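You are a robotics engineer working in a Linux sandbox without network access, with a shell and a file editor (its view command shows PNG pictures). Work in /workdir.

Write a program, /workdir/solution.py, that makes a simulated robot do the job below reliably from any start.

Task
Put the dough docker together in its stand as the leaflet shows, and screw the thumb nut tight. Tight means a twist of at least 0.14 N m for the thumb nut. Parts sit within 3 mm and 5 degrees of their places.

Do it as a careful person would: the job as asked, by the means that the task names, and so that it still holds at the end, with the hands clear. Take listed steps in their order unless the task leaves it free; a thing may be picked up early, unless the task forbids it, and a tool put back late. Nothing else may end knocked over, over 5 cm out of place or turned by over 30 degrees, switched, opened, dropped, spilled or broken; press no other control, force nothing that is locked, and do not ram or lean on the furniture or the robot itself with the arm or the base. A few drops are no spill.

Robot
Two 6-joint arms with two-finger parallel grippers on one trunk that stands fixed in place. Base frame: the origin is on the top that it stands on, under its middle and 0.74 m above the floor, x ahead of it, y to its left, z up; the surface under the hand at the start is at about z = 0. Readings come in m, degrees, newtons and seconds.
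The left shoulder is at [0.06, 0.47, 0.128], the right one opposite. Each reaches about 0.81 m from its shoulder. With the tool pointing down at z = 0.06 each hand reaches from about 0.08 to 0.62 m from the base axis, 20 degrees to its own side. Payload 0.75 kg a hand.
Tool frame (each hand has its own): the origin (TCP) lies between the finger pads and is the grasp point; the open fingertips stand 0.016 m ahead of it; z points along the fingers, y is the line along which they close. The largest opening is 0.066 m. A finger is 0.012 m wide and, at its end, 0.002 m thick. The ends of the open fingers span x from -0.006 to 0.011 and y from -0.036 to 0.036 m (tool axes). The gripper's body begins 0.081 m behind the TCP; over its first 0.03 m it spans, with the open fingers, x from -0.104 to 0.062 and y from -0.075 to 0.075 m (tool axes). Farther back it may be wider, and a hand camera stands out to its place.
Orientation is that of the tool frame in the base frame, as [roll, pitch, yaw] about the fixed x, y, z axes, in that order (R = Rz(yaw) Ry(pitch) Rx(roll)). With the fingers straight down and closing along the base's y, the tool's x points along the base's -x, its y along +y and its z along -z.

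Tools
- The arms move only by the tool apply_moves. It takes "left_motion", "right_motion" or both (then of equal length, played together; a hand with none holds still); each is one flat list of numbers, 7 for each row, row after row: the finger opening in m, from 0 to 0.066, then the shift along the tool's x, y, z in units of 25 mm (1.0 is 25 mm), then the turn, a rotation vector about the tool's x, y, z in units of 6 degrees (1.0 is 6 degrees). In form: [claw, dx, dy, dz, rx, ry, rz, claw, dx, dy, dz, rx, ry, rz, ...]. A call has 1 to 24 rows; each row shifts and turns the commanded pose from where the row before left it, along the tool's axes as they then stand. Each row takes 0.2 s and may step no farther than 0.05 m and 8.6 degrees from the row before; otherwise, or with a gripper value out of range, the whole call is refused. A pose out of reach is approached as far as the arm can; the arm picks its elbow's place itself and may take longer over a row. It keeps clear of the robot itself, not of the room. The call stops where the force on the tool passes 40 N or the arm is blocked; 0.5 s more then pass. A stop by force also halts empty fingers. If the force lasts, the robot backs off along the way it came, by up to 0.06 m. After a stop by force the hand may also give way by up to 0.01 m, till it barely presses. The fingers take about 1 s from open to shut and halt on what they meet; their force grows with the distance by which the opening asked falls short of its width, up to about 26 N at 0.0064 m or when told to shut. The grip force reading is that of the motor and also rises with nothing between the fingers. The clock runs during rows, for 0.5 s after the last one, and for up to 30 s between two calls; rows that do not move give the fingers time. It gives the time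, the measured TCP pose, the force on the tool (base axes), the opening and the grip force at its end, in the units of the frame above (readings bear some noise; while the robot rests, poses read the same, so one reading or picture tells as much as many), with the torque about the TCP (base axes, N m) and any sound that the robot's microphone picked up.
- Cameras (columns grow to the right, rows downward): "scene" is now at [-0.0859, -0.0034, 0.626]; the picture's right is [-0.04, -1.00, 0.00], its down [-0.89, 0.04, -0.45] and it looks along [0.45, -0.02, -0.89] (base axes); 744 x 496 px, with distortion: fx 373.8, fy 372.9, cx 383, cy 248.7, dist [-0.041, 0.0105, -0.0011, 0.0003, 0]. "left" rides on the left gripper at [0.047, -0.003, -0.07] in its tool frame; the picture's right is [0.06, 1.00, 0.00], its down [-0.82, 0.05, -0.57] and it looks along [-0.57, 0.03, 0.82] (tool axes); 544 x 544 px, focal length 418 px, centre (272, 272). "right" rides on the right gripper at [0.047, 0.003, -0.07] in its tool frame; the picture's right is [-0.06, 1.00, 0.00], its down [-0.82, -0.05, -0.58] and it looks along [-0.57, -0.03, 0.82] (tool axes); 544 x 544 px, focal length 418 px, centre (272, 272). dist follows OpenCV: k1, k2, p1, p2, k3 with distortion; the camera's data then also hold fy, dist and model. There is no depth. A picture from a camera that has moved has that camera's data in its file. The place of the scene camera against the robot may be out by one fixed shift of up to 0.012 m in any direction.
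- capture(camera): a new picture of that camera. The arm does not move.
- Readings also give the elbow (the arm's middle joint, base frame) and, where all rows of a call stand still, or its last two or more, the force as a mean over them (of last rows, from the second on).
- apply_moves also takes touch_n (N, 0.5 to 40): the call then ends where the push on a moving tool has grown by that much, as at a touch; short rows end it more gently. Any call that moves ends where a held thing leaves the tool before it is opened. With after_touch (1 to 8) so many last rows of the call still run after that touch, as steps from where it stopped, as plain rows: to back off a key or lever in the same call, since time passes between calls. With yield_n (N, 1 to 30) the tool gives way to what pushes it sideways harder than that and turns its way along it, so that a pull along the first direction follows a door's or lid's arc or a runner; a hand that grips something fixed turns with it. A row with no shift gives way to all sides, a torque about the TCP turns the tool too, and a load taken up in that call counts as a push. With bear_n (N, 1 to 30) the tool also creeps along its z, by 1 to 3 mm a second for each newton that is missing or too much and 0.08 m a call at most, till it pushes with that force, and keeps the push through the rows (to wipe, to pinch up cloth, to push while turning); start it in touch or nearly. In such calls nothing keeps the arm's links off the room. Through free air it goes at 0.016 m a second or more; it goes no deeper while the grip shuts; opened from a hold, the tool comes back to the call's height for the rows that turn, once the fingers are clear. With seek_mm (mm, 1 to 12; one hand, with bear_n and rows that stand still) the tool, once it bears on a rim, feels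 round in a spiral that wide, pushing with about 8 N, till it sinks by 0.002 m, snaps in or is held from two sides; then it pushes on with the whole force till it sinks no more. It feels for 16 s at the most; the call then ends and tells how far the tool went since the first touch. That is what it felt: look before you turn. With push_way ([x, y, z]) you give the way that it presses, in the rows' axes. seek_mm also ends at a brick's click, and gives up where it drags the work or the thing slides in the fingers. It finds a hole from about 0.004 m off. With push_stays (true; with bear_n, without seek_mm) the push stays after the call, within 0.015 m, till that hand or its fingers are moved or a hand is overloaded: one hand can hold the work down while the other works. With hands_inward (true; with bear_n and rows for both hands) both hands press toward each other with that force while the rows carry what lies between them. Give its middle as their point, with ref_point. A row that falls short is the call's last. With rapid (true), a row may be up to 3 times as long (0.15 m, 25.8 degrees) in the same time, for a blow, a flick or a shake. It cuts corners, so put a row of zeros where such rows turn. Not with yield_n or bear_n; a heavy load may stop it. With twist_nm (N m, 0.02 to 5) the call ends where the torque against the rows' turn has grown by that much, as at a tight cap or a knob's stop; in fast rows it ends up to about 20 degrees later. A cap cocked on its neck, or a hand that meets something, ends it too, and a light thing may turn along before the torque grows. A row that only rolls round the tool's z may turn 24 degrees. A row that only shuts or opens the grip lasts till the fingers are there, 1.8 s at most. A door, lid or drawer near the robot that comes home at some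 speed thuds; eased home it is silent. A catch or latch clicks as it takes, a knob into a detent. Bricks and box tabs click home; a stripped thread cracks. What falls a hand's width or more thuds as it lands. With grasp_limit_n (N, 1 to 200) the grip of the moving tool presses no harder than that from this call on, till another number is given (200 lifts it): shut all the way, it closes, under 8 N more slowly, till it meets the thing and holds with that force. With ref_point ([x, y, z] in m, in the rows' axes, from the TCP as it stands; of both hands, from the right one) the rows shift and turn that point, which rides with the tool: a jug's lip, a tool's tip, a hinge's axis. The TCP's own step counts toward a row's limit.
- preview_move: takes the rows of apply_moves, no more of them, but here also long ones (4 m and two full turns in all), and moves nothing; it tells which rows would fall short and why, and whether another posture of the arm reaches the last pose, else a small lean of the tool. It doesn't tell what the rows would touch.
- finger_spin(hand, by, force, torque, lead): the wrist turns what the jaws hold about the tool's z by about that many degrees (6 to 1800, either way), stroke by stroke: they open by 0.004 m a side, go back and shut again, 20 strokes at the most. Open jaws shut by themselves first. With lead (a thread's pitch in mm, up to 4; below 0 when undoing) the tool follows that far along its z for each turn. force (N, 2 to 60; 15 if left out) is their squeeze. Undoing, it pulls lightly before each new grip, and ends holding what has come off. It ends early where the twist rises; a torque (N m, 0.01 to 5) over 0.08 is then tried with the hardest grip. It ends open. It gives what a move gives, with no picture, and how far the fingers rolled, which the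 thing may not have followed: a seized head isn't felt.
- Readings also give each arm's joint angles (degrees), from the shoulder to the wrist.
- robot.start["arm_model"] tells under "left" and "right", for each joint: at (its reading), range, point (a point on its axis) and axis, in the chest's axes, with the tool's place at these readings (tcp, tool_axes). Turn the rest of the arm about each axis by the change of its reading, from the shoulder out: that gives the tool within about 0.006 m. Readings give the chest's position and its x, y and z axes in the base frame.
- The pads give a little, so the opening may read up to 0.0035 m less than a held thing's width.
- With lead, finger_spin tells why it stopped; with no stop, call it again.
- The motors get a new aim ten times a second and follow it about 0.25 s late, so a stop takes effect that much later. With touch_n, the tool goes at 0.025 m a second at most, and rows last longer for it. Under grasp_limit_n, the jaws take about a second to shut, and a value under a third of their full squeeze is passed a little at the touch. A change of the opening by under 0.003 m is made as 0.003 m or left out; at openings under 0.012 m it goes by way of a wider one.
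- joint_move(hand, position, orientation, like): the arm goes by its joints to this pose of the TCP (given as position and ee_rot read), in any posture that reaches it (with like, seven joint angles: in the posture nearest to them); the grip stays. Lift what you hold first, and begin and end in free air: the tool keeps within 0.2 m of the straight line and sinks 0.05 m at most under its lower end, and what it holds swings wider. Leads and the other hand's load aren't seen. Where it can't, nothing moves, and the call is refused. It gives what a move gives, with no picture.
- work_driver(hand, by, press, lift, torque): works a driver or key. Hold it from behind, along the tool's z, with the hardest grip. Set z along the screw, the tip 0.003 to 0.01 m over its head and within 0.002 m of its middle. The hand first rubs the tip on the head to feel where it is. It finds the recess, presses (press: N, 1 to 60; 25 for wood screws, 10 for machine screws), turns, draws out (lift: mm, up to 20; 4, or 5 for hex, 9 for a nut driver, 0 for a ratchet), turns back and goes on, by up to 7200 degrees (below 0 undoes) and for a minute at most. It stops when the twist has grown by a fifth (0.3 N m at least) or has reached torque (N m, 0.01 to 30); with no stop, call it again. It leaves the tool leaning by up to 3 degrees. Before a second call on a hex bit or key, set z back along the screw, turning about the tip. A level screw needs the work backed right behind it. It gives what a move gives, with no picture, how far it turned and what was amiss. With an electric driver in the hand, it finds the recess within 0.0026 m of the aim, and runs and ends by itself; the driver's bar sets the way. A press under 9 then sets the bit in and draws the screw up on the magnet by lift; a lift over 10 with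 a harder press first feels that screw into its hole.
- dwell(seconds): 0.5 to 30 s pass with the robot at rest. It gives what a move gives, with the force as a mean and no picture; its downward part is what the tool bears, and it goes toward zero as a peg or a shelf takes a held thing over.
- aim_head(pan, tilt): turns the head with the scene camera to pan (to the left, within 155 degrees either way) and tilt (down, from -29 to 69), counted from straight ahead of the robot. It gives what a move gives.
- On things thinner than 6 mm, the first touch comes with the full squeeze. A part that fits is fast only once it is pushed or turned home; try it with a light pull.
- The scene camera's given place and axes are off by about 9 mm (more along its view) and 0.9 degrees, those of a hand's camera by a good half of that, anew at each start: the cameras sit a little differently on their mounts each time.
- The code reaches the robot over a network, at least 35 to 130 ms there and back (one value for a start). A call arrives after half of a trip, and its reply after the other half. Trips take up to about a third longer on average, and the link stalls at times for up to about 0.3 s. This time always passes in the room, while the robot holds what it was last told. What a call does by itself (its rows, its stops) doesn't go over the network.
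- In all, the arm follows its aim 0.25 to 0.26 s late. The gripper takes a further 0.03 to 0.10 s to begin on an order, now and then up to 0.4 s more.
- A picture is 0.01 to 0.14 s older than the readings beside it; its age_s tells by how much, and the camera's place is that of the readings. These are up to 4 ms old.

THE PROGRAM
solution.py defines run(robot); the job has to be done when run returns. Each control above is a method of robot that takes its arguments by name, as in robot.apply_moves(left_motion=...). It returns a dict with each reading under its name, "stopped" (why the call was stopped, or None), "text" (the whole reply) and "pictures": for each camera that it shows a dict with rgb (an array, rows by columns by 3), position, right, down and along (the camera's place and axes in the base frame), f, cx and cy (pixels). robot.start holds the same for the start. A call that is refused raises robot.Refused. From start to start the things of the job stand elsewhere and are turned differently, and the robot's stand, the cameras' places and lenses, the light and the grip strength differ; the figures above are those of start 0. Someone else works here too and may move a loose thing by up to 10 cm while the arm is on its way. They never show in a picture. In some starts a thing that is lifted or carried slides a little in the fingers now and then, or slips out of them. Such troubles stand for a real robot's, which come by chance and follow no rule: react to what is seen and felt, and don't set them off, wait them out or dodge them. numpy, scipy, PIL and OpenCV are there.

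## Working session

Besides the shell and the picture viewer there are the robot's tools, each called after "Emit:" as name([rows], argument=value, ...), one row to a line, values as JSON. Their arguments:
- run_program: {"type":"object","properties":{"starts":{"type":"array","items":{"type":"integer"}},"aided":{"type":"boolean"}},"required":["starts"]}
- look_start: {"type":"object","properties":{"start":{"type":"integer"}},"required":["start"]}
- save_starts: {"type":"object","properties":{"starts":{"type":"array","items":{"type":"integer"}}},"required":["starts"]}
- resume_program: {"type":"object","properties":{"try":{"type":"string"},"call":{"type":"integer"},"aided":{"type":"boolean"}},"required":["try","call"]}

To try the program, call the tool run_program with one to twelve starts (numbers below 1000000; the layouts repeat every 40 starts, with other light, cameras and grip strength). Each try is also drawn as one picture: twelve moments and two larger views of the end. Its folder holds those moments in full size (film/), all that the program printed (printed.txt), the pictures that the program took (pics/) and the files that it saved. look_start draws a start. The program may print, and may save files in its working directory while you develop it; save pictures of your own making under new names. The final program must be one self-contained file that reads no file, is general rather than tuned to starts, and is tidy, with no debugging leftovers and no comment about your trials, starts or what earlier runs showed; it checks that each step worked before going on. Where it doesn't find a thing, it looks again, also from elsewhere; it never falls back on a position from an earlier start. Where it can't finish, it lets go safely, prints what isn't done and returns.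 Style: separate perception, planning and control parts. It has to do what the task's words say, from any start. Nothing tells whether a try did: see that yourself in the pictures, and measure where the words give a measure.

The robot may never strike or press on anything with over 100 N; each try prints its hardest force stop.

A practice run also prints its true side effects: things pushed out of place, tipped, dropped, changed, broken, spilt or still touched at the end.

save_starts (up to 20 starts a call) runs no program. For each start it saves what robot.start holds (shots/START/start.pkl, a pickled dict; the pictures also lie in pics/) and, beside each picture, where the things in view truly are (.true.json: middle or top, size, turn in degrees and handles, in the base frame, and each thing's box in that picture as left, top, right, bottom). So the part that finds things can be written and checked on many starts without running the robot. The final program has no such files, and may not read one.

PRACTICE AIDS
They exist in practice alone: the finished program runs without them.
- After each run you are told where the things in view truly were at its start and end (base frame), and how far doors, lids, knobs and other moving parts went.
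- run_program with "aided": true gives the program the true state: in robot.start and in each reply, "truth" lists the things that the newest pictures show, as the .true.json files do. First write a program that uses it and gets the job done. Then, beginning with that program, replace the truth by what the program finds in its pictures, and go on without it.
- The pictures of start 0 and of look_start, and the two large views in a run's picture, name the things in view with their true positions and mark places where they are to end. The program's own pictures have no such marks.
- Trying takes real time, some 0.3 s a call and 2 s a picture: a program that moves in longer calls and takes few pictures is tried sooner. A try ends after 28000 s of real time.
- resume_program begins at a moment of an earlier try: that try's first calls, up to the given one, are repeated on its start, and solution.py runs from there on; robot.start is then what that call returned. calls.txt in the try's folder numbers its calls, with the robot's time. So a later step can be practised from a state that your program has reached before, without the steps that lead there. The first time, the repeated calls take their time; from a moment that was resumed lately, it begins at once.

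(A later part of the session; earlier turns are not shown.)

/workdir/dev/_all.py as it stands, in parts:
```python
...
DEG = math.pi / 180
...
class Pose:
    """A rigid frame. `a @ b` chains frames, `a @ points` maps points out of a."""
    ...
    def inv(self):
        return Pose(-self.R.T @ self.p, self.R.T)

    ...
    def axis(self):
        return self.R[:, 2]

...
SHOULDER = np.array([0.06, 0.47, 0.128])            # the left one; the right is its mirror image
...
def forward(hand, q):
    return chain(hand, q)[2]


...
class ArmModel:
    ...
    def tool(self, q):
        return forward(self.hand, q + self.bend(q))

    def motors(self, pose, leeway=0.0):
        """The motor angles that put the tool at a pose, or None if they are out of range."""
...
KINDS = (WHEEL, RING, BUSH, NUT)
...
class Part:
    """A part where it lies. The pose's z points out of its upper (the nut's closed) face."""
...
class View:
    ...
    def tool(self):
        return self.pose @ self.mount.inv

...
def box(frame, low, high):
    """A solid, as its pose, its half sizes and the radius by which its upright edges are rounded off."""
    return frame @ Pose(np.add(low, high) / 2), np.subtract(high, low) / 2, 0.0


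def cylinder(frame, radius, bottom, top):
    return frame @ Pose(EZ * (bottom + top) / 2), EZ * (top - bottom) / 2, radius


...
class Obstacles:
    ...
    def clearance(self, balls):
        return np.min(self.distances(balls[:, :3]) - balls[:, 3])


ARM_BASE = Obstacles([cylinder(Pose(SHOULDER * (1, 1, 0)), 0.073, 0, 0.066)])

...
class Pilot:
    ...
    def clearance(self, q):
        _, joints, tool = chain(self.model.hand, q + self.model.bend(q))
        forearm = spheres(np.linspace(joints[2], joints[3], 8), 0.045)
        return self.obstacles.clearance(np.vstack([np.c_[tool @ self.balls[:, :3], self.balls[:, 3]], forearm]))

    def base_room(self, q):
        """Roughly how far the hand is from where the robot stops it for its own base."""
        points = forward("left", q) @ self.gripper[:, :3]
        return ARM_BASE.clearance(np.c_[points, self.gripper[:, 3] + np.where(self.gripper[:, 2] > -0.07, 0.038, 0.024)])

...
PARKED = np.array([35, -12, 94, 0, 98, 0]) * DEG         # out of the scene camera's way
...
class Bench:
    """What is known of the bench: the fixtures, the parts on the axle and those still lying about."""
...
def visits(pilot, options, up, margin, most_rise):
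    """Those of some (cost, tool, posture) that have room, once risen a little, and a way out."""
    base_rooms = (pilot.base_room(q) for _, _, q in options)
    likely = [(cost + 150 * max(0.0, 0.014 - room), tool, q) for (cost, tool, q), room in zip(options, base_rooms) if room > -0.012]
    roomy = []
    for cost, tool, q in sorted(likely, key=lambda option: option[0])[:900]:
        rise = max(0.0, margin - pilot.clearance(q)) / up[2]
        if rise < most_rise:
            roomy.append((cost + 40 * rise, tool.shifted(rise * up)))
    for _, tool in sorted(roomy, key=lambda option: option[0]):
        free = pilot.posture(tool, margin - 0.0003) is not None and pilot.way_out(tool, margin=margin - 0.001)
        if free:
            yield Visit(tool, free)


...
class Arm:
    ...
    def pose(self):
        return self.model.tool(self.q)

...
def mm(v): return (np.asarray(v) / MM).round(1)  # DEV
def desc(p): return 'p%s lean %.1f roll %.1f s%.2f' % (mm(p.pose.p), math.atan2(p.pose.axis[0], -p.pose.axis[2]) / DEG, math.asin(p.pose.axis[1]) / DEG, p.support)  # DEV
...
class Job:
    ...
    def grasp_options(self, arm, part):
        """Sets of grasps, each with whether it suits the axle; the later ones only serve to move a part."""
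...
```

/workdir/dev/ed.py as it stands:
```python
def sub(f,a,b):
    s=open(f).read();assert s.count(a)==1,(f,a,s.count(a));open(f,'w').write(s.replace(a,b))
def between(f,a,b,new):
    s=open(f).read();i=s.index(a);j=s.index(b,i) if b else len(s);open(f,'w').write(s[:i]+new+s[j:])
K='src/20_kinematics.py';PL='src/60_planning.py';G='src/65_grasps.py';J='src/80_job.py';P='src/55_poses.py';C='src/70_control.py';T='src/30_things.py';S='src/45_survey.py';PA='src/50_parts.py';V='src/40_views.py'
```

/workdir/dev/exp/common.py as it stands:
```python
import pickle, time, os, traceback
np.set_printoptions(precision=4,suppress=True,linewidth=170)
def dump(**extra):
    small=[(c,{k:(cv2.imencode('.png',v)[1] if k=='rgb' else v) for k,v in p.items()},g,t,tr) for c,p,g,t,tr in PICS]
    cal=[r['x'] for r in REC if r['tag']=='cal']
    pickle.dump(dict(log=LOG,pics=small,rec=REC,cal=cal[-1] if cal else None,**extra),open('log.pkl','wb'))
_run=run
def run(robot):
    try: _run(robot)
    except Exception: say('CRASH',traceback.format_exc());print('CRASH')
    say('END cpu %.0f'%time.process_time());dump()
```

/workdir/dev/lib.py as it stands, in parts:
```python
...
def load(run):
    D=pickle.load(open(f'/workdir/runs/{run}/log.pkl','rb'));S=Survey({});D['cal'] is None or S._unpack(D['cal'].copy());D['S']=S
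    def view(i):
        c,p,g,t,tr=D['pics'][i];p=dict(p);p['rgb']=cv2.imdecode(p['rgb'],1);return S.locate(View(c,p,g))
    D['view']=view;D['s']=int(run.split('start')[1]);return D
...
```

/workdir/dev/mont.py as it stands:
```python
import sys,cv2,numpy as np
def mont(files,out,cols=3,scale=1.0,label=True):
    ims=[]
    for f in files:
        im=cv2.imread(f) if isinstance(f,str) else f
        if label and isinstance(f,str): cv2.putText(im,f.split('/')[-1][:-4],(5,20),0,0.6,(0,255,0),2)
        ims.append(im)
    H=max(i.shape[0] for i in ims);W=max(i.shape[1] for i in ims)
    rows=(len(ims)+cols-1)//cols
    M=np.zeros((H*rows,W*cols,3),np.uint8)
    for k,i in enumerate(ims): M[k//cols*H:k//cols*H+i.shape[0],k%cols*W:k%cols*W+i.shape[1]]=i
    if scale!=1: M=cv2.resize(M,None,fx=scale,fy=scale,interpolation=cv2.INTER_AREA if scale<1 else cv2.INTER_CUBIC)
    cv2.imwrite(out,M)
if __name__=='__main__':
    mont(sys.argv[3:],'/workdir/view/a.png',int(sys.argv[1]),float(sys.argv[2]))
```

```bash
cd /workdir/dev; cat > /tmp/e.py <<'EOF'
from ed import *
sub(PL,'ARM_BASE = Obstacles([cylinder(Pose(SHOULDER * (1, 1, 0)), 0.073, 0, 0.066)])','ARM_BASE = Obstacles([box(Pose(SHOULDER * (1, 1, 0)), (-0.2, -0.102, 0), (0.102, 0.102, 0.082))])')
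sub(PL,'''        points = forward("left", q) @ self.gripper[:, :3]
        return ARM_BASE.clearance(np.c_[points, self.gripper[:, 3] + np.where(self.gripper[:, 2] > -0.07, 0.038, 0.024)])''','''        return ARM_BASE.clearance(np.c_[forward("left", q) @ self.gripper[:, :3], self.gripper[:, 3]])''')
sub(G,'likely = [(cost + 150 * max(0.0, 0.014 - room), tool, q) for (cost, tool, q), room in zip(options, base_rooms) if room > -0.012]','likely = [(cost + 300 * max(0.0, 0.005 - room), tool, q) for (cost, tool, q), room in zip(options, base_rooms) if room > -0.004]')
EOF
python3 /tmp/e.py 2>&1 || PYTHONPATH=/workdir/dev python3 /tmp/e.py
cat > t29.py <<'EOF'
from lib import *
class A: pass
for run in ('022_start95','022_start109','022_start114','023_start215','023_start234','023_start229'):
    D=load(run);r=min([r for r in D['rec'] if r['tag']=='inspect'],key=lambda r:r['pose'][0][0]+r['pose'][0][1]);kind=[k for k in KINDS if k.name==r['kind']][0]
    part=Part(kind,Pose(*r['pose']));S=D['S'];job=Job(None);job.bench=Bench(S);m=S.arms['right'];a=A();a.model=m;a.q=PARKED;a.hand='right'
    print(run,kind.name,mm(part.pose.p),part.pose.axis.round(2),(m.errors[:6]/DEG).round(1))
    for i,(suits,pil,opts) in enumerate(job.grasp_options(a,part)):
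        t=time.time();V=list(itertools.islice(opts,2));print('  set',i,len(V),'%.1fs'%(time.time()-t))
        for v in V:
            q=m.motors(v.tool);print('      ',(q/DEG).round(1),mm(pil.base_room(q)),'x_up %.2f'%v.tool.R[2,0],desc(Part(kind,v.tool.inv@part.pose)))
EOF
python3 t29.py
```

```text
Traceback (most recent call last):
  File "/tmp/e.py", line 1, in <module>
    from ed import *
ModuleNotFoundError: No module named 'ed'
022_start95 spacer ring [ -30.6 -307.3    9. ] [-0.6  -0.01  0.8 ] [-1.2  1.   0.1  1.   0.6 -3.1]
  set 0 0 0.0s
  set 1 0 0.0s
  set 2 0 0.0s
  set 3 0 0.0s
  set 4 2 0.2s
       [  75.1    5.6  148.3   42.9   68.  -144.3] 0.3 x_up -0.77 p[ 7.7 -0.  12.7] lean -87.0 roll -0.0 s0.00
       [  74.5    5.6  148.7   43.1   67.6 -155.5] -1.3 x_up -0.78 p[ 6.3  0.5 12.6] lean -87.0 roll -10.5 s0.00
  set 5 2 0.4s
       [ 73.9  -0.4 153.3  49.5  57.6  33.9] -3.4 x_up 0.70 p[  3.5 -18.5  12.5] lean 81.0 roll 0.0 s0.00
       [  73.5    4.1  150.2   49.3   64.1 -147.8] 3.5 x_up -0.77 p[ 7.3 18.5 12.7] lean -87.0 roll -0.0 s0.00
022_start109 spacer ring [ -24.6 -313.1    9.1] [-0.56 -0.07  0.83] [-0.8  0.6  0.3  1.5 -0.4 -1.6]
  set 0 0 0.0s
  set 1 0 0.0s
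  set 2 0 0.0s
  set 3 2 0.0s
       [ 74.7   0.9 150.2  43.9  61.   32.6] 1.9 x_up 0.69 p[  0.5 -18.5  13.1] lean 78.0 roll -0.0 s0.00
       [  74.     1.7  150.1   45.4   63.3 -149. ] 2.3 x_up -0.73 p[ 6.9 18.5 13. ] lean -81.0 roll 0.0 s0.00
  set 4 2 0.2s
       [  75.3    6.6  146.2   38.2   70.3 -157.9] 4.9 x_up -0.78 p[ 8.3  0.9 13. ] lean -84.0 roll -10.5 s0.00
       [ 75.3   1.2 149.8  39.   64.1  23.6] -4.2 x_up 0.70 p[-0.9 -0.8 13.4] lean 78.0 roll 10.5 s0.00
  set 5 2 0.5s
       [ 74.7   0.9 150.2  43.9  61.   32.6] 1.9 x_up 0.69 p[  0.5 -18.5  13.1] lean 78.0 roll -0.0 s0.00
       [  74.4    5.7  147.2   43.9   67.  -149.3] 9.6 x_up -0.76 p[ 8.2 18.5 13. ] lean -84.0 roll 0.0 s0.00
022_start114 end bush [ -27.6 -298.9   10.4] [-0.38  0.01  0.92] [-2.  -0.3  1.   3.7 -1.1 -2.7]
  set 0 0 0.0s
  set 1 0 0.0s
  set 2 0 0.0s
  set 3 2 0.0s
       [  73.2    5.2  148.9   46.1   65.8 -148. ] 4.1 x_up -0.76 p[ 5.1 13.  13. ] lean -72.0 roll -0.0 s0.00
       [  75.     3.1  149.3   45.    63.8 -145. ] 3.8 x_up -0.73 p[ 4.3 13.  12.8] lean -69.0 roll -0.0 s0.00
  set 4 2 0.2s
       [  74.2    6.3  147.5   41.3   68.6 -146.9] 2.4 x_up -0.76 p[ 5.1  0.  13. ] lean -72.0 roll -0.0 s0.00
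       [  74.1    7.   147.2   41.    68.9 -158.3] 3.2 x_up -0.77 p[ 4.1  0.1 12.7] lean -72.0 roll -10.5 s0.00
  set 5 2 0.4s
       [ 74.9   1.5 150.7  44.7  60.3  36. ] 0.6 x_up 0.69 p[  3.5 -13.   12.5] lean 66.0 roll 0.0 s0.00
       [  74.1    5.9  147.7   44.8   66.8 -147.1] 7.6 x_up -0.76 p[ 5.9 13.  13.3] lean -72.0 roll -0.0 s0.00
023_start215 spacer ring [ -31.4 -309.1    9.3] [-0.58 -0.02  0.82] [-0.9 -0.2  0.2  1.   0.3 -3. ]
  set 0 0 0.0s
  set 1 0 0.0s
  set 2 0 0.0s
  set 3 2 0.0s
       [  73.5    3.6  150.9   49.7   63.2 -148. ] 1.3 x_up -0.75 p[ 5.9 18.5 12.8] lean -84.0 roll 0.0 s0.00
       [  75.4    1.4  151.2   48.6   61.1 -144.9] 1.1 x_up -0.72 p[ 4.9 18.5 12.7] lean -81.0 roll 0.0 s0.00
  set 4 1 0.2s
       [  74.9    6.2  148.5   42.5   67.2 -155.5] -0.9 x_up -0.77 p[ 3.5  0.  12.5] lean -84.0 roll -10.5 s0.00
  set 5 2 0.4s
       [ 75.1  -0.2 152.6  48.3  57.6  35.6] -2.0 x_up 0.68 p[  3.5 -18.5  12.5] lean 78.0 roll -0.0 s0.00
       [  74.6    4.3  149.7   48.4   64.2 -146.5] 4.8 x_up -0.75 p[ 7.2 18.5 12.9] lean -84.0 roll 0.0 s0.00
023_start234 end bush [ -26.5 -294.    11.1] [-0.38  0.    0.93] [-1.9 -0.3 -0.8  3.6 -1.1 -2.8]
  set 0 0 0.0s
  set 1 0 0.0s
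  set 2 0 0.0s
  set 3 2 0.0s
       [  73.6    6.2  148.5   45.3   66.4 -148. ] 4.4 x_up -0.76 p[ 4.1 13.  12.7] lean -72.0 roll -0.0 s0.00
       [  75.3    4.1  148.8   44.3   64.4 -145.2] 4.2 x_up -0.73 p[ 3.6 13.  12.5] lean -69.0 roll -0.0 s0.00
  set 4 2 0.2s
       [  73.4    8.5  146.7   41.5   71.5 -148.7] 3.1 x_up -0.80 p[ 8.5  0.  13.8] lean -75.0 roll -0.0 s0.00
       [  74.6    7.2  147.1   40.6   69.1 -147. ] 2.9 x_up -0.77 p[ 4.2 -0.  12.7] lean -72.0 roll -0.0 s0.00
  set 5 2 0.4s
       [ 75.3   2.3 150.1  44.   61.   35.9] 1.2 x_up 0.69 p[  3.5 -13.   12.5] lean 66.0 roll -0.0 s0.00
       [  73.2    8.4  146.9   45.    69.7 -149.1] 8.1 x_up -0.80 p[ 8.5 13.  13.8] lean -75.0 roll -0.0 s0.00
023_start229 spacer ring [ -23.8 -313.2   11.6] [-0.58 -0.07  0.81] [-0.8 -0.4  0.6  1.5 -0.3 -1.8]
  set 0 0 0.0s
  set 1 0 0.0s
  set 2 2 0.0s
       [  72.6    7.2  147.2   40.2   70.4 -150. ] 0.8 x_up -0.78 p[ 6.2  0.  12.6] lean -87.0 roll 0.0 s0.00
       [  73.9    5.3  147.7   39.3   68.5 -147.8] 0.5 x_up -0.75 p[ 4.   0.  12.5] lean -84.0 roll 0.0 s0.00
  set 3 2 0.1s
       [ 72.    1.8 150.9  45.7  61.8  29.5] -0.9 x_up 0.71 p[  2.4 -18.5  12.7] lean 81.0 roll -0.0 s0.00
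       [ 73.9  -0.5 151.3  44.6  59.8  32.6] -0.6 x_up 0.68 p[  3.3 -18.5  12.5] lean 78.0 roll -0.0 s0.00
  set 4 2 0.3s
       [ 75.2   3.3 148.   38.   66.7  34.5] 0.5 x_up 0.71 p[-1.4  0.  13.3] lean 81.0 roll -0.0 s0.00
       [ 74.3   2.9 148.8  39.1  65.9  22.8] -2.1 x_up 0.72 p[-0.6 -0.8 13.2] lean 81.0 roll 10.5 s0.00
  set 5 2 0.5s
       [ 73.2   2.5 149.7  44.4  62.7  31. ] 2.8 x_up 0.71 p[  1.5 -18.5  12.8] lean 81.0 roll -0.0 s0.00
       [ 75.5   3.9 147.2  41.9  64.6  33.8] 10.6 x_up 0.71 p[ -0.9 -18.5  13.2] lean 81.0 roll -0.0 s0.00
```

```bash
cd /workdir/dev; cat exp/e6.py; cat ev.py; cat t31.py; cat build.py
```

```text
def _run(robot):
    job=Job(robot);job.set_up();B=job.bench
    def hard(spot):
        p=spot.pose.p
        edge=min(np.max(np.abs(B.survey.frame(n).inv@p)[:2]-np.array(SLABS[n][:2])/2) for n in ('blue','yellow'))
        return (p[0]<0.025)*(0.1-p[0])+(edge>-0.003)*(0.03+0.03*(spot.kind is NUT)+0.02*(spot.kind is WHEEL))
    fails=0
    for n in range(6):
        job.scan()
        spot=max(B.loose,key=hard)
        if hard(spot)<=0 or fails>2 or NOW[0]['time_s']>330: break
        B.easiest=lambda kind:min((s for s in B.loose if s.kind is kind),key=lambda s:np.linalg.norm(s.pose.p-spot.pose.p),default=None)
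        scan=job.scan;job.scan=lambda:None
        def step():
            arm=job.fetch(spot.kind)
            if arm: job.lay_down(arm)
            return True
        fails+=not job.attempt(step)
        job.scan=scan
    job.attempt(job.park)
import sys,glob,re
# one line per fetch
only=len(sys.argv)>2 and sys.argv[2]
for f in sorted(glob.glob(f'/workdir/runs/{int(sys.argv[1]):03d}_*/say.txt')):
    txt=open(f).read();last=None
    for blk in re.split(r'\n(?=\d+ #\d+ =====)',txt)[1:]:
        L=blk.split('\n');g=lambda k:[re.sub(r'\s+',' ',l.split(k,1)[1]).strip() for l in L if k in l]
        if only=='F' and not any('False' in x for x in g(' grasp ')): continue
        if only=='S' and not g('SETBACK'): continue
        ins=g('inspect');ex=g('expect');he=g(' held ');gap=g('  gap ')
        s='%s %s | %s %s%s | %s | ag %s | %s %s | %s | %s | %s'%(f.split('/')[-2][9:],L[0].split()[1],re.sub(r'\s+',' ',L[0].split('=====')[1]).split('] ')[0].strip()[:30],
          ins[-1].split('tilt')[1][:4] if ins else '','',(g(' grasp ') or [''])[-1].replace('. ',' ')[:44],(g('again') or [''])[-1],gap[0].split()[0] if gap else '',
          ex[0].split('lean')[1].split(' s')[0].replace('roll','') if ex else '',he[0].replace('lean','').replace('roll','') if he else '',(g('lay down') or [''])[-1][-8:],'; '.join(x[-34:] for x in g('SETBACK'))) if True else ''
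        key=s.split('|')[1]+s.split('|')[-1]
        if key!=last: print(s)
        last=key
from lib import *
out=[];ims=[]
for n in (19,21,22):
  for run in runs(n):
    D=load(run)
    for r in D['rec']:
        if r['tag']=='inspect':
            kind=[k for k in KINDS if k.name==r['kind']][0]
            V=[D['view'](r['pic']-1),D['view'](r['pic'])];point=r['spot']
            pts=[p for p in (spot_near(v,kind,point) for v in V) if p is not None];point=pts[0] if pts else point
            p=measure_part(V,kind,point);o=Part(kind,Pose(*r['pose']))
            d=np.linalg.norm(p.pose.p-o.pose.p)/MM;a=angle_between(p.pose.axis,o.pose.axis)/DEG;a=min(a,180-a) if kind is not NUT else a
            out.append((KINDS.index(kind),r['support'],p.support))
            if (d>1.5 or a>8 or p.support<0.5) and max(p.support,r["support"])>0.33:
                print(len(ims)//2,run,r['pic'],kind.name,'old s%.2f t%.0f new s%.2f t%.0f d%.1f a%.0f'%(r['support'],o.tilt/DEG,p.support,p.tilt/DEG,d,a))
                for v in V: ims.append(draw_part(v,p,r=80 if kind is WHEEL else 50,k=1.25 if kind is WHEEL else 2,text='%d s%.2f'%(len(ims)//2,p.support)))
out=np.array(out)
for k in range(4): s=out[(out[:,0]==k)&(out[:,1]>0.45)];print(KINDS[k].name,len(s),np.percentile(s[:,2],[1,5,25,50]).round(2))
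mont(ims[:48],'/workdir/view/a.png',8,1)
import glob,sys
src=''.join(open(f).read() for f in sorted(glob.glob('/workdir/dev/src/*.py')))
if sys.argv[1]=='final':
    src=''.join(l for l in src.splitlines(True) if not l.rstrip().endswith('# DEV')).rstrip()+'\n'
else:
    src+='\n'+open('/workdir/dev/exp/common.py').read()+'\n'+open(f'/workdir/dev/exp/{sys.argv[1]}.py').read()
compile(src,'solution.py','exec')
open('/workdir/solution.py','w').write(src);print(len(src.splitlines()),'lines')
```

```bash
cd /workdir/dev; python3 build.py e6; (OMP_NUM_THREADS=1 python3 t31.py > /tmp/t31.txt 2>&1 &)
```

```text
2197 lines
```

Emit:
run_program(starts=[255,269,274,295,309,314,335,349,354,240], aided=true)

```text
start 255: the program ran to its end; ended at 217 s after 172 calls; force stops 0; side effects: none; picture: runs/025_start255/film.png
truly, at the start (base frame, m): end bush middle [0.043, -0.297, 0.013], turned -99.0 degrees; pin wheel middle [0.029, 0.193, 0.014], turned -90.0 degrees; spacer ring middle [0.181, -0.243, 0.013], turned -171.0 degrees; pin wheel middle [0.08, 0.276, 0.014], turned 162.0 degrees; spacer ring middle [-0.034, -0.311, 0.01], turned 94.0 degrees; pin wheel middle [0.117, 0.193, 0.014], turned -90.0 degrees; spacer ring middle [-0.007, -0.254, 0.013], turned 130.0 degrees; pin wheel middle [-0.024, 0.277, 0.012], turned -122.0 degrees; spacer ring middle [0.004, -0.173, 0.013], turned -157.0 degrees; pin wheel middle [0.231, 0.174, 0.014], turned 166.0 degrees; end bush middle [0.185, -0.317, 0.012], turned 8.0 degrees; thumb nut middle [0.234, -0.279, 0.017], turned -71.0 degrees; dough docker leaflet middle [0.384, 0.055, 0.133], turned -91.0 degrees; docker handle middle [0.167, -0.024, 0.084], turned -90.0 degrees; docker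 stand middle [0.167, -0.01, 0.045], turned -90.0 degrees; yellow parts board middle [0.107, -0.24, 0.004], turned -90.0 degrees
truly, at the end (base frame, m): end bush middle [0.042, -0.292, 0.013], turned -101.0 degrees; pin wheel middle [0.029, 0.193, 0.014], turned -90.0 degrees; spacer ring middle [0.181, -0.241, 0.013], turned -172.0 degrees; pin wheel middle [0.08, 0.276, 0.014], turned 162.0 degrees; spacer ring middle [-0.046, -0.285, 0.005], turned 92.0 degrees; pin wheel middle [0.117, 0.193, 0.014], turned -90.0 degrees; spacer ring middle [-0.007, -0.249, 0.013], turned 128.0 degrees; pin wheel middle [0.167, 0.28, 0.014], turned -106.0 degrees; spacer ring middle [0.005, -0.168, 0.013], turned -158.0 degrees; pin wheel middle [0.231, 0.174, 0.014], turned 166.0 degrees; end bush middle [0.184, -0.318, 0.011], turned 8.0 degrees; thumb nut middle [0.233, -0.278, 0.017], turned -72.0 degrees; dough docker leaflet middle [0.384, 0.055, 0.133], turned -91.0 degrees; blue wheel board middle [0.117, 0.24, 0.004], turned -90.0 degrees; yellow parts board middle [0.107, -0.236, 0.004], turned -91.0 degrees; napkin middle [0.312, -0.521, 0.016], its own corners [[0.353, -0.553, 0.001], [0.301, -0.612, 0.016], [0.208, -0.491, 0.001], [0.41, -0.395, 0.001]], 34% lying open
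Setback: the fingers missed the pin wheel.
Setback: the right arm was stopped: stopped in row 1 (right hand): the held thing left the tool; the commanded pose is now the measured one.
Setback: neither hand can take the spacer ring.

start 269: the program ran to its end; ended at 211 s after 203 calls; force stops 0; side effects: none; picture: runs/025_start269/film.png
truly, at the start (base frame, m): end bush middle [0.186, -0.167, 0.013], turned 129.0 degrees; pin wheel middle [0.115, 0.149, 0.014], turned 142.0 degrees; spacer ring middle [0.219, -0.274, 0.013], turned -137.0 degrees; pin wheel middle [0.072, 0.287, 0.014], turned -90.0 degrees; spacer ring middle [-0.026, -0.315, 0.01], turned 131.0 degrees; pin wheel middle [0.004, 0.269, 0.014], turned 0.0 degrees; spacer ring middle [0.006, -0.241, 0.013], turned -40.0 degrees; pin wheel middle [0.148, 0.295, 0.014], turned 110.0 degrees; spacer ring middle [0.15, -0.241, 0.013], turned 13.0 degrees; pin wheel middle [0.218, 0.2, 0.014], turned -122.0 degrees; end bush middle [0.107, -0.326, 0.01], turned 109.0 degrees; thumb nut middle [0.084, -0.218, 0.017], turned 65.0 degrees; docker handle middle [0.167, -0.024, 0.084], turned -90.0 degrees; dough docker leaflet middle [0.389, 0.01, 0.133], turned -88.0 degrees; docker stand middle [0.167, -0.01, 0.045], turned -90.0 degrees; blue wheel board middle [0.117, 0.24, 0.004], turned -90.0 degrees
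truly, at the end (base frame, m): end bush middle [0.185, -0.167, 0.013], turned 129.0 degrees; pin wheel middle [0.115, 0.149, 0.014], turned 142.0 degrees; spacer ring middle [0.217, -0.274, 0.013], turned -137.0 degrees; pin wheel middle [0.072, 0.287, 0.014], turned -90.0 degrees; spacer ring middle [0.158, -0.298, 0.013], turned 79.0 degrees; pin wheel middle [0.15, 0.219, 0.014], turned 30.0 degrees; spacer ring middle [0.042, -0.283, 0.013], turned -40.0 degrees; pin wheel middle [0.148, 0.295, 0.014], turned 110.0 degrees; spacer ring middle [0.148, -0.241, 0.013], turned 13.0 degrees; pin wheel middle [0.218, 0.2, 0.014], turned -122.0 degrees; end bush middle [0.115, -0.295, 0.013], turned 77.0 degrees; thumb nut middle [0.082, -0.218, 0.017], turned 65.0 degrees; yellow parts board middle [0.107, -0.244, 0.004], turned -83.0 degrees; blue wheel board middle [0.117, 0.24, 0.004], turned -90.0 degrees; napkin middle [0.312, -0.521, 0.016], its own corners [[0.353, -0.553, 0.001], [0.301, -0.612, 0.016], [0.208, -0.491, 0.001], [0.41, -0.395, 0.001]], 34% lying open; dough docker leaflet middle [0.389, 0.01, 0.133], turned -88.0 degrees
Setback: the spacer ring is no longer where it was.

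start 274: the program ran to its end; ended at 163 s after 128 calls; force stops 0; side effects: none; picture: runs/025_start274/film.png
truly, at the start (base frame, m): end bush middle [0.047, -0.22, 0.013], turned 138.0 degrees; pin wheel middle [-0.017, 0.237, 0.014], turned 7.0 degrees; spacer ring middle [0.17, -0.197, 0.013], turned 90.0 degrees; pin wheel middle [0.072, 0.287, 0.014], turned -90.0 degrees; spacer ring middle [0.174, -0.305, 0.013], turned 82.0 degrees; pin wheel middle [0.12, 0.146, 0.014], turned 89.0 degrees; spacer ring middle [0.097, -0.171, 0.013], turned 104.0 degrees; pin wheel middle [0.162, 0.287, 0.014], turned -90.0 degrees; spacer ring middle [0.229, -0.175, 0.013], turned -138.0 degrees; pin wheel middle [0.205, 0.193, 0.014], turned -90.0 degrees; end bush middle [-0.036, -0.302, 0.01], turned -162.0 degrees; thumb nut middle [0.075, -0.281, 0.017], turned -172.0 degrees; dough docker leaflet middle [0.388, -0.004, 0.133], turned -86.0 degrees; docker handle middle [0.167, -0.024, 0.084], turned -90.0 degrees; docker stand middle [0.167, -0.01, 0.045], turned -90.0 degrees; blue wheel board middle [0.117, 0.24, 0.004], turned -90.0 degrees
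truly, at the end (base frame, m): end bush middle [0.047, -0.22, 0.013], turned 138.0 degrees; pin wheel middle [-0.017, 0.237, 0.014], turned 7.0 degrees; spacer ring middle [0.17, -0.197, 0.013], turned 90.0 degrees; pin wheel middle [0.072, 0.287, 0.014], turned -90.0 degrees; spacer ring middle [0.174, -0.305, 0.013], turned 82.0 degrees; pin wheel middle [0.12, 0.146, 0.014], turned 89.0 degrees; spacer ring middle [0.097, -0.171, 0.013], turned 104.0 degrees; pin wheel middle [0.162, 0.287, 0.014], turned -90.0 degrees; spacer ring middle [0.229, -0.175, 0.013], turned -138.0 degrees; pin wheel middle [0.205, 0.193, 0.014], turned -90.0 degrees; end bush middle [-0.036, -0.302, 0.01], turned -162.0 degrees; thumb nut middle [0.075, -0.281, 0.017], turned -172.0 degrees; blue wheel board middle [0.117, 0.24, 0.004], turned -90.0 degrees; yellow parts board middle [0.107, -0.24, 0.004], turned -90.0 degrees; napkin middle [0.312, -0.521, 0.016], its own corners [[0.353, -0.553, 0.001], [0.301, -0.612, 0.016], [0.208, -0.491, 0.001], [0.41, -0.395, 0.001]], 34% lying open; docker handle middle [0.167, -0.024, 0.084], turned -90.0 degrees
Setback: neither hand can take the end bush.
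Setback: neither hand can take the end bush.
Setback: neither hand can take the end bush.

start 295: the program ran to its end; ended at 304 s after 252 calls; force stops 0; side effects: none; picture: runs/025_start295/film.png
truly, at the start (base frame, m): end bush middle [0.043, -0.297, 0.013], turned -99.0 degrees; pin wheel middle [0.029, 0.193, 0.014], turned -90.0 degrees; spacer ring middle [0.181, -0.243, 0.013], turned -171.0 degrees; pin wheel middle [0.08, 0.276, 0.014], turned 162.0 degrees; spacer ring middle [-0.034, -0.311, 0.01], turned 94.0 degrees; pin wheel middle [0.117, 0.193, 0.014], turned -90.0 degrees; spacer ring middle [-0.007, -0.254, 0.013], turned 130.0 degrees; pin wheel middle [-0.024, 0.277, 0.012], turned -122.0 degrees; spacer ring middle [0.004, -0.173, 0.013], turned -157.0 degrees; pin wheel middle [0.231, 0.174, 0.014], turned 166.0 degrees; end bush middle [0.185, -0.317, 0.012], turned 8.0 degrees; thumb nut middle [0.234, -0.279, 0.017], turned -71.0 degrees; docker handle middle [0.167, -0.024, 0.084], turned -90.0 degrees; yellow parts board middle [0.107, -0.24, 0.004], turned -90.0 degrees; dough docker leaflet middle [0.384, 0.055, 0.133], turned -91.0 degrees; docker stand middle [0.167, -0.01, 0.045], turned -90.0 degrees
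truly, at the end (base frame, m): end bush middle [0.043, -0.298, 0.013], turned -99.0 degrees; pin wheel middle [0.029, 0.193, 0.014], turned -90.0 degrees; spacer ring middle [0.181, -0.243, 0.013], turned -171.0 degrees; pin wheel middle [0.08, 0.276, 0.014], turned 162.0 degrees; spacer ring middle [0.154, -0.285, 0.013], turned 126.0 degrees; pin wheel middle [0.117, 0.193, 0.014], turned -90.0 degrees; spacer ring middle [0.129, -0.24, 0.013], turned 100.0 degrees; pin wheel middle [0.17, 0.257, 0.014], turned -90.0 degrees; spacer ring middle [0.166, -0.185, 0.013], turned 176.0 degrees; pin wheel middle [0.231, 0.174, 0.014], turned 166.0 degrees; end bush middle [0.218, -0.208, 0.013], turned -115.0 degrees; thumb nut middle [0.234, -0.279, 0.017], turned -71.0 degrees; dough docker leaflet middle [0.384, 0.055, 0.133], turned -91.0 degrees; blue wheel board middle [0.117, 0.24, 0.004], turned -90.0 degrees; yellow parts board middle [0.107, -0.24, 0.004], turned -90.0 degrees; napkin middle [0.312, -0.521, 0.016], its own corners [[0.353, -0.553, 0.001], [0.301, -0.612, 0.016], [0.208, -0.491, 0.001], [0.41, -0.395, 0.001]], 34% lying open
Setback: the fingers missed the pin wheel.

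start 309: the program ran to its end; ended at 281 s after 232 calls; force stops 0; side effects: none; picture: runs/025_start309/film.png
truly, at the start (base frame, m): end bush middle [0.186, -0.167, 0.013], turned 129.0 degrees; pin wheel middle [0.115, 0.149, 0.014], turned 142.0 degrees; spacer ring middle [0.219, -0.274, 0.013], turned -137.0 degrees; pin wheel middle [0.072, 0.287, 0.014], turned -90.0 degrees; spacer ring middle [-0.026, -0.315, 0.01], turned 131.0 degrees; pin wheel middle [0.004, 0.269, 0.014], turned 0.0 degrees; spacer ring middle [0.006, -0.241, 0.013], turned -40.0 degrees; pin wheel middle [0.148, 0.295, 0.014], turned 110.0 degrees; spacer ring middle [0.15, -0.241, 0.013], turned 13.0 degrees; pin wheel middle [0.218, 0.2, 0.014], turned -122.0 degrees; end bush middle [0.107, -0.326, 0.01], turned 109.0 degrees; thumb nut middle [0.084, -0.218, 0.017], turned 65.0 degrees; dough docker leaflet middle [0.389, 0.01, 0.133], turned -88.0 degrees; docker handle middle [0.167, -0.024, 0.084], turned -90.0 degrees; docker stand middle [0.167, -0.01, 0.045], turned -90.0 degrees; blue wheel board middle [0.117, 0.24, 0.004], turned -90.0 degrees
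truly, at the end (base frame, m): end bush middle [0.186, -0.167, 0.013], turned 129.0 degrees; pin wheel middle [0.115, 0.149, 0.014], turned 142.0 degrees; spacer ring middle [0.219, -0.273, 0.013], turned -137.0 degrees; pin wheel middle [0.072, 0.287, 0.014], turned -90.0 degrees; spacer ring middle [0.158, -0.297, 0.013], turned 126.0 degrees; pin wheel middle [0.15, 0.22, 0.014], turned 15.0 degrees; spacer ring middle [0.219, -0.214, 0.013], turned -111.0 degrees; pin wheel middle [0.148, 0.295, 0.014], turned 110.0 degrees; spacer ring middle [0.149, -0.24, 0.013], turned 13.0 degrees; pin wheel middle [0.218, 0.2, 0.014], turned -122.0 degrees; end bush middle [0.113, -0.297, 0.013], turned 55.0 degrees; thumb nut middle [0.083, -0.218, 0.017], turned 65.0 degrees; yellow parts board middle [0.108, -0.244, 0.004], turned -83.0 degrees; blue wheel board middle [0.117, 0.24, 0.004], turned -90.0 degrees; napkin middle [0.312, -0.521, 0.016], its own corners [[0.353, -0.553, 0.001], [0.301, -0.612, 0.016], [0.208, -0.491, 0.001], [0.41, -0.395, 0.001]], 34% lying open; docker handle middle [0.167, -0.024, 0.084], turned -90.0 degrees
Setback: the left arm was stopped: stopped in row 4 (left hand): the held thing left the tool; the commanded pose is now the measured one.

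start 314: the program ran to its end; ended at 146 s after 120 calls; force stops 0; side effects: none; picture: runs/025_start314/film.png
truly, at the start (base frame, m): end bush middle [0.047, -0.22, 0.013], turned 138.0 degrees; pin wheel middle [-0.017, 0.237, 0.014], turned 7.0 degrees; spacer ring middle [0.17, -0.197, 0.013], turned 90.0 degrees; pin wheel middle [0.072, 0.287, 0.014], turned -90.0 degrees; spacer ring middle [0.174, -0.305, 0.013], turned 82.0 degrees; pin wheel middle [0.12, 0.146, 0.014], turned 89.0 degrees; spacer ring middle [0.097, -0.171, 0.013], turned 104.0 degrees; pin wheel middle [0.162, 0.287, 0.014], turned -90.0 degrees; spacer ring middle [0.229, -0.175, 0.013], turned -138.0 degrees; pin wheel middle [0.205, 0.193, 0.014], turned -90.0 degrees; end bush middle [-0.036, -0.302, 0.01], turned -162.0 degrees; thumb nut middle [0.075, -0.281, 0.017], turned -172.0 degrees; dough docker leaflet middle [0.388, -0.004, 0.133], turned -86.0 degrees; docker handle middle [0.167, -0.024, 0.084], turned -90.0 degrees; docker stand middle [0.167, -0.01, 0.045], turned -90.0 degrees; blue wheel board middle [0.117, 0.24, 0.004], turned -90.0 degrees
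truly, at the end (base frame, m): end bush middle [0.047, -0.22, 0.013], turned 138.0 degrees; pin wheel middle [-0.017, 0.237, 0.014], turned 7.0 degrees; spacer ring middle [0.17, -0.197, 0.013], turned 90.0 degrees; pin wheel middle [0.072, 0.287, 0.014], turned -90.0 degrees; spacer ring middle [0.174, -0.305, 0.013], turned 82.0 degrees; pin wheel middle [0.12, 0.146, 0.014], turned 89.0 degrees; spacer ring middle [0.097, -0.171, 0.013], turned 104.0 degrees; pin wheel middle [0.162, 0.287, 0.014], turned -90.0 degrees; spacer ring middle [0.229, -0.175, 0.013], turned -138.0 degrees; pin wheel middle [0.205, 0.193, 0.014], turned -90.0 degrees; end bush middle [-0.036, -0.302, 0.01], turned -162.0 degrees; thumb nut middle [0.075, -0.281, 0.017], turned -172.0 degrees; yellow parts board middle [0.107, -0.24, 0.004], turned -90.0 degrees; blue wheel board middle [0.117, 0.24, 0.004], turned -90.0 degrees; napkin middle [0.312, -0.521, 0.016], its own corners [[0.353, -0.553, 0.001], [0.301, -0.612, 0.016], [0.208, -0.491, 0.001], [0.41, -0.395, 0.001]], 34% lying open; docker handle middle [0.167, -0.024, 0.084], turned -90.0 degrees
Setback: the right arm was stopped: out of reach.
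Setback: neither hand can take the end bush.
Setback: neither hand can take the end bush.

start 335: the program ran to its end; ended at 304 s after 241 calls; force stops 0; side effects: none; picture: runs/025_start335/film.png
truly, at the start (base frame, m): end bush middle [0.043, -0.297, 0.013], turned -99.0 degrees; pin wheel middle [0.029, 0.193, 0.014], turned -90.0 degrees; spacer ring middle [0.181, -0.243, 0.013], turned -171.0 degrees; pin wheel middle [0.08, 0.276, 0.014], turned 162.0 degrees; spacer ring middle [-0.034, -0.311, 0.01], turned 94.0 degrees; pin wheel middle [0.117, 0.193, 0.014], turned -90.0 degrees; spacer ring middle [-0.007, -0.254, 0.013], turned 130.0 degrees; pin wheel middle [-0.024, 0.277, 0.012], turned -122.0 degrees; spacer ring middle [0.004, -0.173, 0.013], turned -157.0 degrees; pin wheel middle [0.231, 0.174, 0.014], turned 166.0 degrees; end bush middle [0.185, -0.317, 0.012], turned 8.0 degrees; thumb nut middle [0.234, -0.279, 0.017], turned -71.0 degrees; dough docker leaflet middle [0.384, 0.055, 0.133], turned -91.0 degrees; docker handle middle [0.167, -0.024, 0.084], turned -90.0 degrees; docker stand middle [0.167, -0.01, 0.045], turned -90.0 degrees; yellow parts board middle [0.107, -0.24, 0.004], turned -90.0 degrees
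truly, at the end (base frame, m): end bush middle [0.043, -0.287, 0.013], turned -102.0 degrees; pin wheel middle [0.029, 0.193, 0.014], turned -90.0 degrees; spacer ring middle [0.183, -0.238, 0.013], turned -173.0 degrees; pin wheel middle [0.08, 0.276, 0.014], turned 162.0 degrees; spacer ring middle [0.219, -0.2, 0.013], turned 47.0 degrees; pin wheel middle [0.117, 0.193, 0.014], turned -90.0 degrees; spacer ring middle [0.128, -0.29, 0.013], turned 143.0 degrees; pin wheel middle [0.163, 0.282, 0.014], turned -104.0 degrees; spacer ring middle [0.171, -0.18, 0.013], turned 174.0 degrees; pin wheel middle [0.231, 0.174, 0.014], turned 166.0 degrees; end bush middle [0.182, -0.287, 0.013], turned -14.0 degrees; thumb nut middle [0.234, -0.276, 0.017], turned -73.0 degrees; dough docker leaflet middle [0.384, 0.055, 0.133], turned -91.0 degrees; blue wheel board middle [0.117, 0.24, 0.004], turned -90.0 degrees; yellow parts board middle [0.109, -0.232, 0.004], turned -92.0 degrees; napkin middle [0.312, -0.521, 0.016], its own corners [[0.353, -0.553, 0.001], [0.301, -0.612, 0.016], [0.208, -0.491, 0.001], [0.41, -0.395, 0.001]], 34% lying open

start 349: the program ran to its end; ended at 263 s after 242 calls; force stops 0; side effects: none; picture: runs/025_start349/film.png
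truly, at the start (base frame, m): end bush middle [0.186, -0.167, 0.013], turned 129.0 degrees; pin wheel middle [0.115, 0.149, 0.014], turned 142.0 degrees; spacer ring middle [0.219, -0.274, 0.013], turned -137.0 degrees; pin wheel middle [0.072, 0.287, 0.014], turned -90.0 degrees; spacer ring middle [-0.026, -0.314, 0.01], turned 131.0 degrees; pin wheel middle [0.004, 0.269, 0.014], turned 0.0 degrees; spacer ring middle [0.006, -0.241, 0.013], turned -40.0 degrees; pin wheel middle [0.148, 0.295, 0.014], turned 110.0 degrees; spacer ring middle [0.149, -0.241, 0.013], turned 13.0 degrees; pin wheel middle [0.218, 0.2, 0.014], turned -122.0 degrees; end bush middle [0.107, -0.326, 0.01], turned 109.0 degrees; thumb nut middle [0.083, -0.218, 0.017], turned 65.0 degrees; docker handle middle [0.167, -0.025, 0.084], turned -90.0 degrees; dough docker leaflet middle [0.389, 0.01, 0.133], turned -88.0 degrees; docker stand middle [0.167, -0.01, 0.045], turned -90.0 degrees; blue wheel board middle [0.117, 0.24, 0.004], turned -90.0 degrees
truly, at the end (base frame, m): end bush middle [0.187, -0.166, 0.013], turned 129.0 degrees; pin wheel middle [0.115, 0.149, 0.014], turned 141.0 degrees; spacer ring middle [0.219, -0.273, 0.013], turned -138.0 degrees; pin wheel middle [0.099, 0.221, 0.014], turned -87.0 degrees; spacer ring middle [0.161, -0.291, 0.013], turned 100.0 degrees; pin wheel middle [0.15, 0.219, 0.014], turned 31.0 degrees; spacer ring middle [0.223, -0.21, 0.013], turned -106.0 degrees; pin wheel middle [0.148, 0.295, 0.014], turned 110.0 degrees; spacer ring middle [0.15, -0.239, 0.013], turned 13.0 degrees; pin wheel middle [0.218, 0.2, 0.014], turned -122.0 degrees; end bush middle [0.115, -0.292, 0.013], turned 65.0 degrees; thumb nut middle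 [0.084, -0.216, 0.017], turned 65.0 degrees; blue wheel board middle [0.117, 0.24, 0.004], turned -90.0 degrees; yellow parts board middle [0.109, -0.242, 0.004], turned -84.0 degrees; napkin middle [0.312, -0.521, 0.016], its own corners [[0.352, -0.553, 0.001], [0.3, -0.612, 0.016], [0.208, -0.491, 0.001], [0.41, -0.395, 0.001]], 34% lying open; dough docker leaflet middle [0.389, 0.01, 0.133], turned -88.0 degrees
Setback: the right arm was stopped: out of reach.

start 354: the program ran to its end; ended at 159 s after 133 calls; force stops 0; side effects: none; picture: runs/025_start354/film.png
truly, at the start (base frame, m): end bush middle [0.047, -0.22, 0.013], turned 138.0 degrees; pin wheel middle [-0.017, 0.237, 0.014], turned 7.0 degrees; spacer ring middle [0.17, -0.197, 0.013], turned 90.0 degrees; pin wheel middle [0.072, 0.287, 0.014], turned -90.0 degrees; spacer ring middle [0.174, -0.305, 0.013], turned 82.0 degrees; pin wheel middle [0.12, 0.146, 0.014], turned 89.0 degrees; spacer ring middle [0.097, -0.171, 0.013], turned 104.0 degrees; pin wheel middle [0.162, 0.287, 0.014], turned -90.0 degrees; spacer ring middle [0.229, -0.175, 0.013], turned -138.0 degrees; pin wheel middle [0.205, 0.193, 0.014], turned -90.0 degrees; end bush middle [-0.036, -0.302, 0.01], turned -162.0 degrees; thumb nut middle [0.075, -0.281, 0.017], turned -172.0 degrees; docker handle middle [0.167, -0.025, 0.084], turned -90.0 degrees; dough docker leaflet middle [0.388, -0.004, 0.133], turned -86.0 degrees; docker stand middle [0.167, -0.01, 0.045], turned -90.0 degrees; blue wheel board middle [0.117, 0.24, 0.004], turned -90.0 degrees
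truly, at the end (base frame, m): end bush middle [0.047, -0.22, 0.013], turned 138.0 degrees; pin wheel middle [-0.017, 0.237, 0.014], turned 7.0 degrees; spacer ring middle [0.17, -0.197, 0.013], turned 90.0 degrees; pin wheel middle [0.072, 0.287, 0.014], turned -90.0 degrees; spacer ring middle [0.174, -0.305, 0.013], turned 82.0 degrees; pin wheel middle [0.12, 0.146, 0.014], turned 89.0 degrees; spacer ring middle [0.097, -0.171, 0.013], turned 104.0 degrees; pin wheel middle [0.162, 0.287, 0.014], turned -90.0 degrees; spacer ring middle [0.229, -0.175, 0.013], turned -138.0 degrees; pin wheel middle [0.205, 0.193, 0.014], turned -90.0 degrees; end bush middle [-0.036, -0.302, 0.01], turned -162.0 degrees; thumb nut middle [0.075, -0.281, 0.017], turned -172.0 degrees; yellow parts board middle [0.107, -0.24, 0.004], turned -90.0 degrees; blue wheel board middle [0.117, 0.24, 0.004], turned -90.0 degrees; docker handle middle [0.167, -0.025, 0.084], turned -90.0 degrees; dough docker leaflet middle [0.388, -0.004, 0.133], turned -86.0 degrees
Setback: neither hand can take the end bush.
Setback: neither hand can take the end bush.
Setback: neither hand can take the end bush.

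start 240: the program ran to its end; ended at 219 s after 189 calls; force stops 0; side effects: none; picture: runs/025_start240/film.png
truly, at the start (base frame, m): end bush middle [0.09, -0.158, 0.009], turned 36.0 degrees; pin wheel middle [-0.022, 0.212, 0.013], turned 72.0 degrees; spacer ring middle [0.133, -0.214, 0.013], turned -12.0 degrees; pin wheel middle [-0.008, 0.302, 0.014], turned 21.0 degrees; spacer ring middle [0.054, -0.313, 0.013], turned -81.0 degrees; pin wheel middle [0.069, 0.164, 0.014], turned 89.0 degrees; spacer ring middle [0.199, -0.312, 0.013], turned 81.0 degrees; pin wheel middle [0.162, 0.287, 0.014], turned -90.0 degrees; spacer ring middle [-0.021, -0.308, 0.01], turned -62.0 degrees; pin wheel middle [0.203, 0.159, 0.014], turned -170.0 degrees; end bush middle [0.073, -0.22, 0.013], turned 73.0 degrees; thumb nut middle [0.008, -0.171, 0.017], turned -114.0 degrees; dough docker leaflet middle [0.389, 0.037, 0.133], turned -87.0 degrees; docker handle middle [0.167, -0.024, 0.084], turned -90.0 degrees; docker stand middle [0.167, -0.01, 0.045], turned -90.0 degrees; yellow parts board middle [0.12, -0.243, 0.004], turned -91.0 degrees
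truly, at the end (base frame, m): end bush middle [0.09, -0.158, 0.009], turned 36.0 degrees; pin wheel middle [0.149, 0.221, 0.014], turned 91.0 degrees; spacer ring middle [0.133, -0.214, 0.013], turned -12.0 degrees; pin wheel middle [-0.008, 0.302, 0.014], turned 21.0 degrees; spacer ring middle [0.054, -0.313, 0.013], turned -81.0 degrees; pin wheel middle [0.069, 0.164, 0.014], turned 89.0 degrees; spacer ring middle [0.199, -0.312, 0.013], turned 81.0 degrees; pin wheel middle [0.162, 0.287, 0.014], turned -90.0 degrees; spacer ring middle [0.187, -0.263, 0.018], turned 79.0 degrees; pin wheel middle [0.203, 0.159, 0.014], turned -170.0 degrees; end bush middle [0.073, -0.22, 0.013], turned 73.0 degrees; thumb nut middle [0.008, -0.171, 0.017], turned -114.0 degrees; yellow parts board middle [0.12, -0.243, 0.004], turned -91.0 degrees; napkin middle [0.312, -0.521, 0.016], its own corners [[0.353, -0.553, 0.001], [0.301, -0.612, 0.016], [0.208, -0.491, 0.001], [0.41, -0.395, 0.001]], 34% lying open; blue wheel board middle [0.117, 0.24, 0.004], turned -90.0 degrees; dough docker leaflet middle [0.389, 0.037, 0.133], turned -87.0 degrees
Setback: the fingers missed the pin wheel.
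Setback: the right arm was stopped: out of reach.
Setback: the spacer ring does not sit well in the fingers.
```

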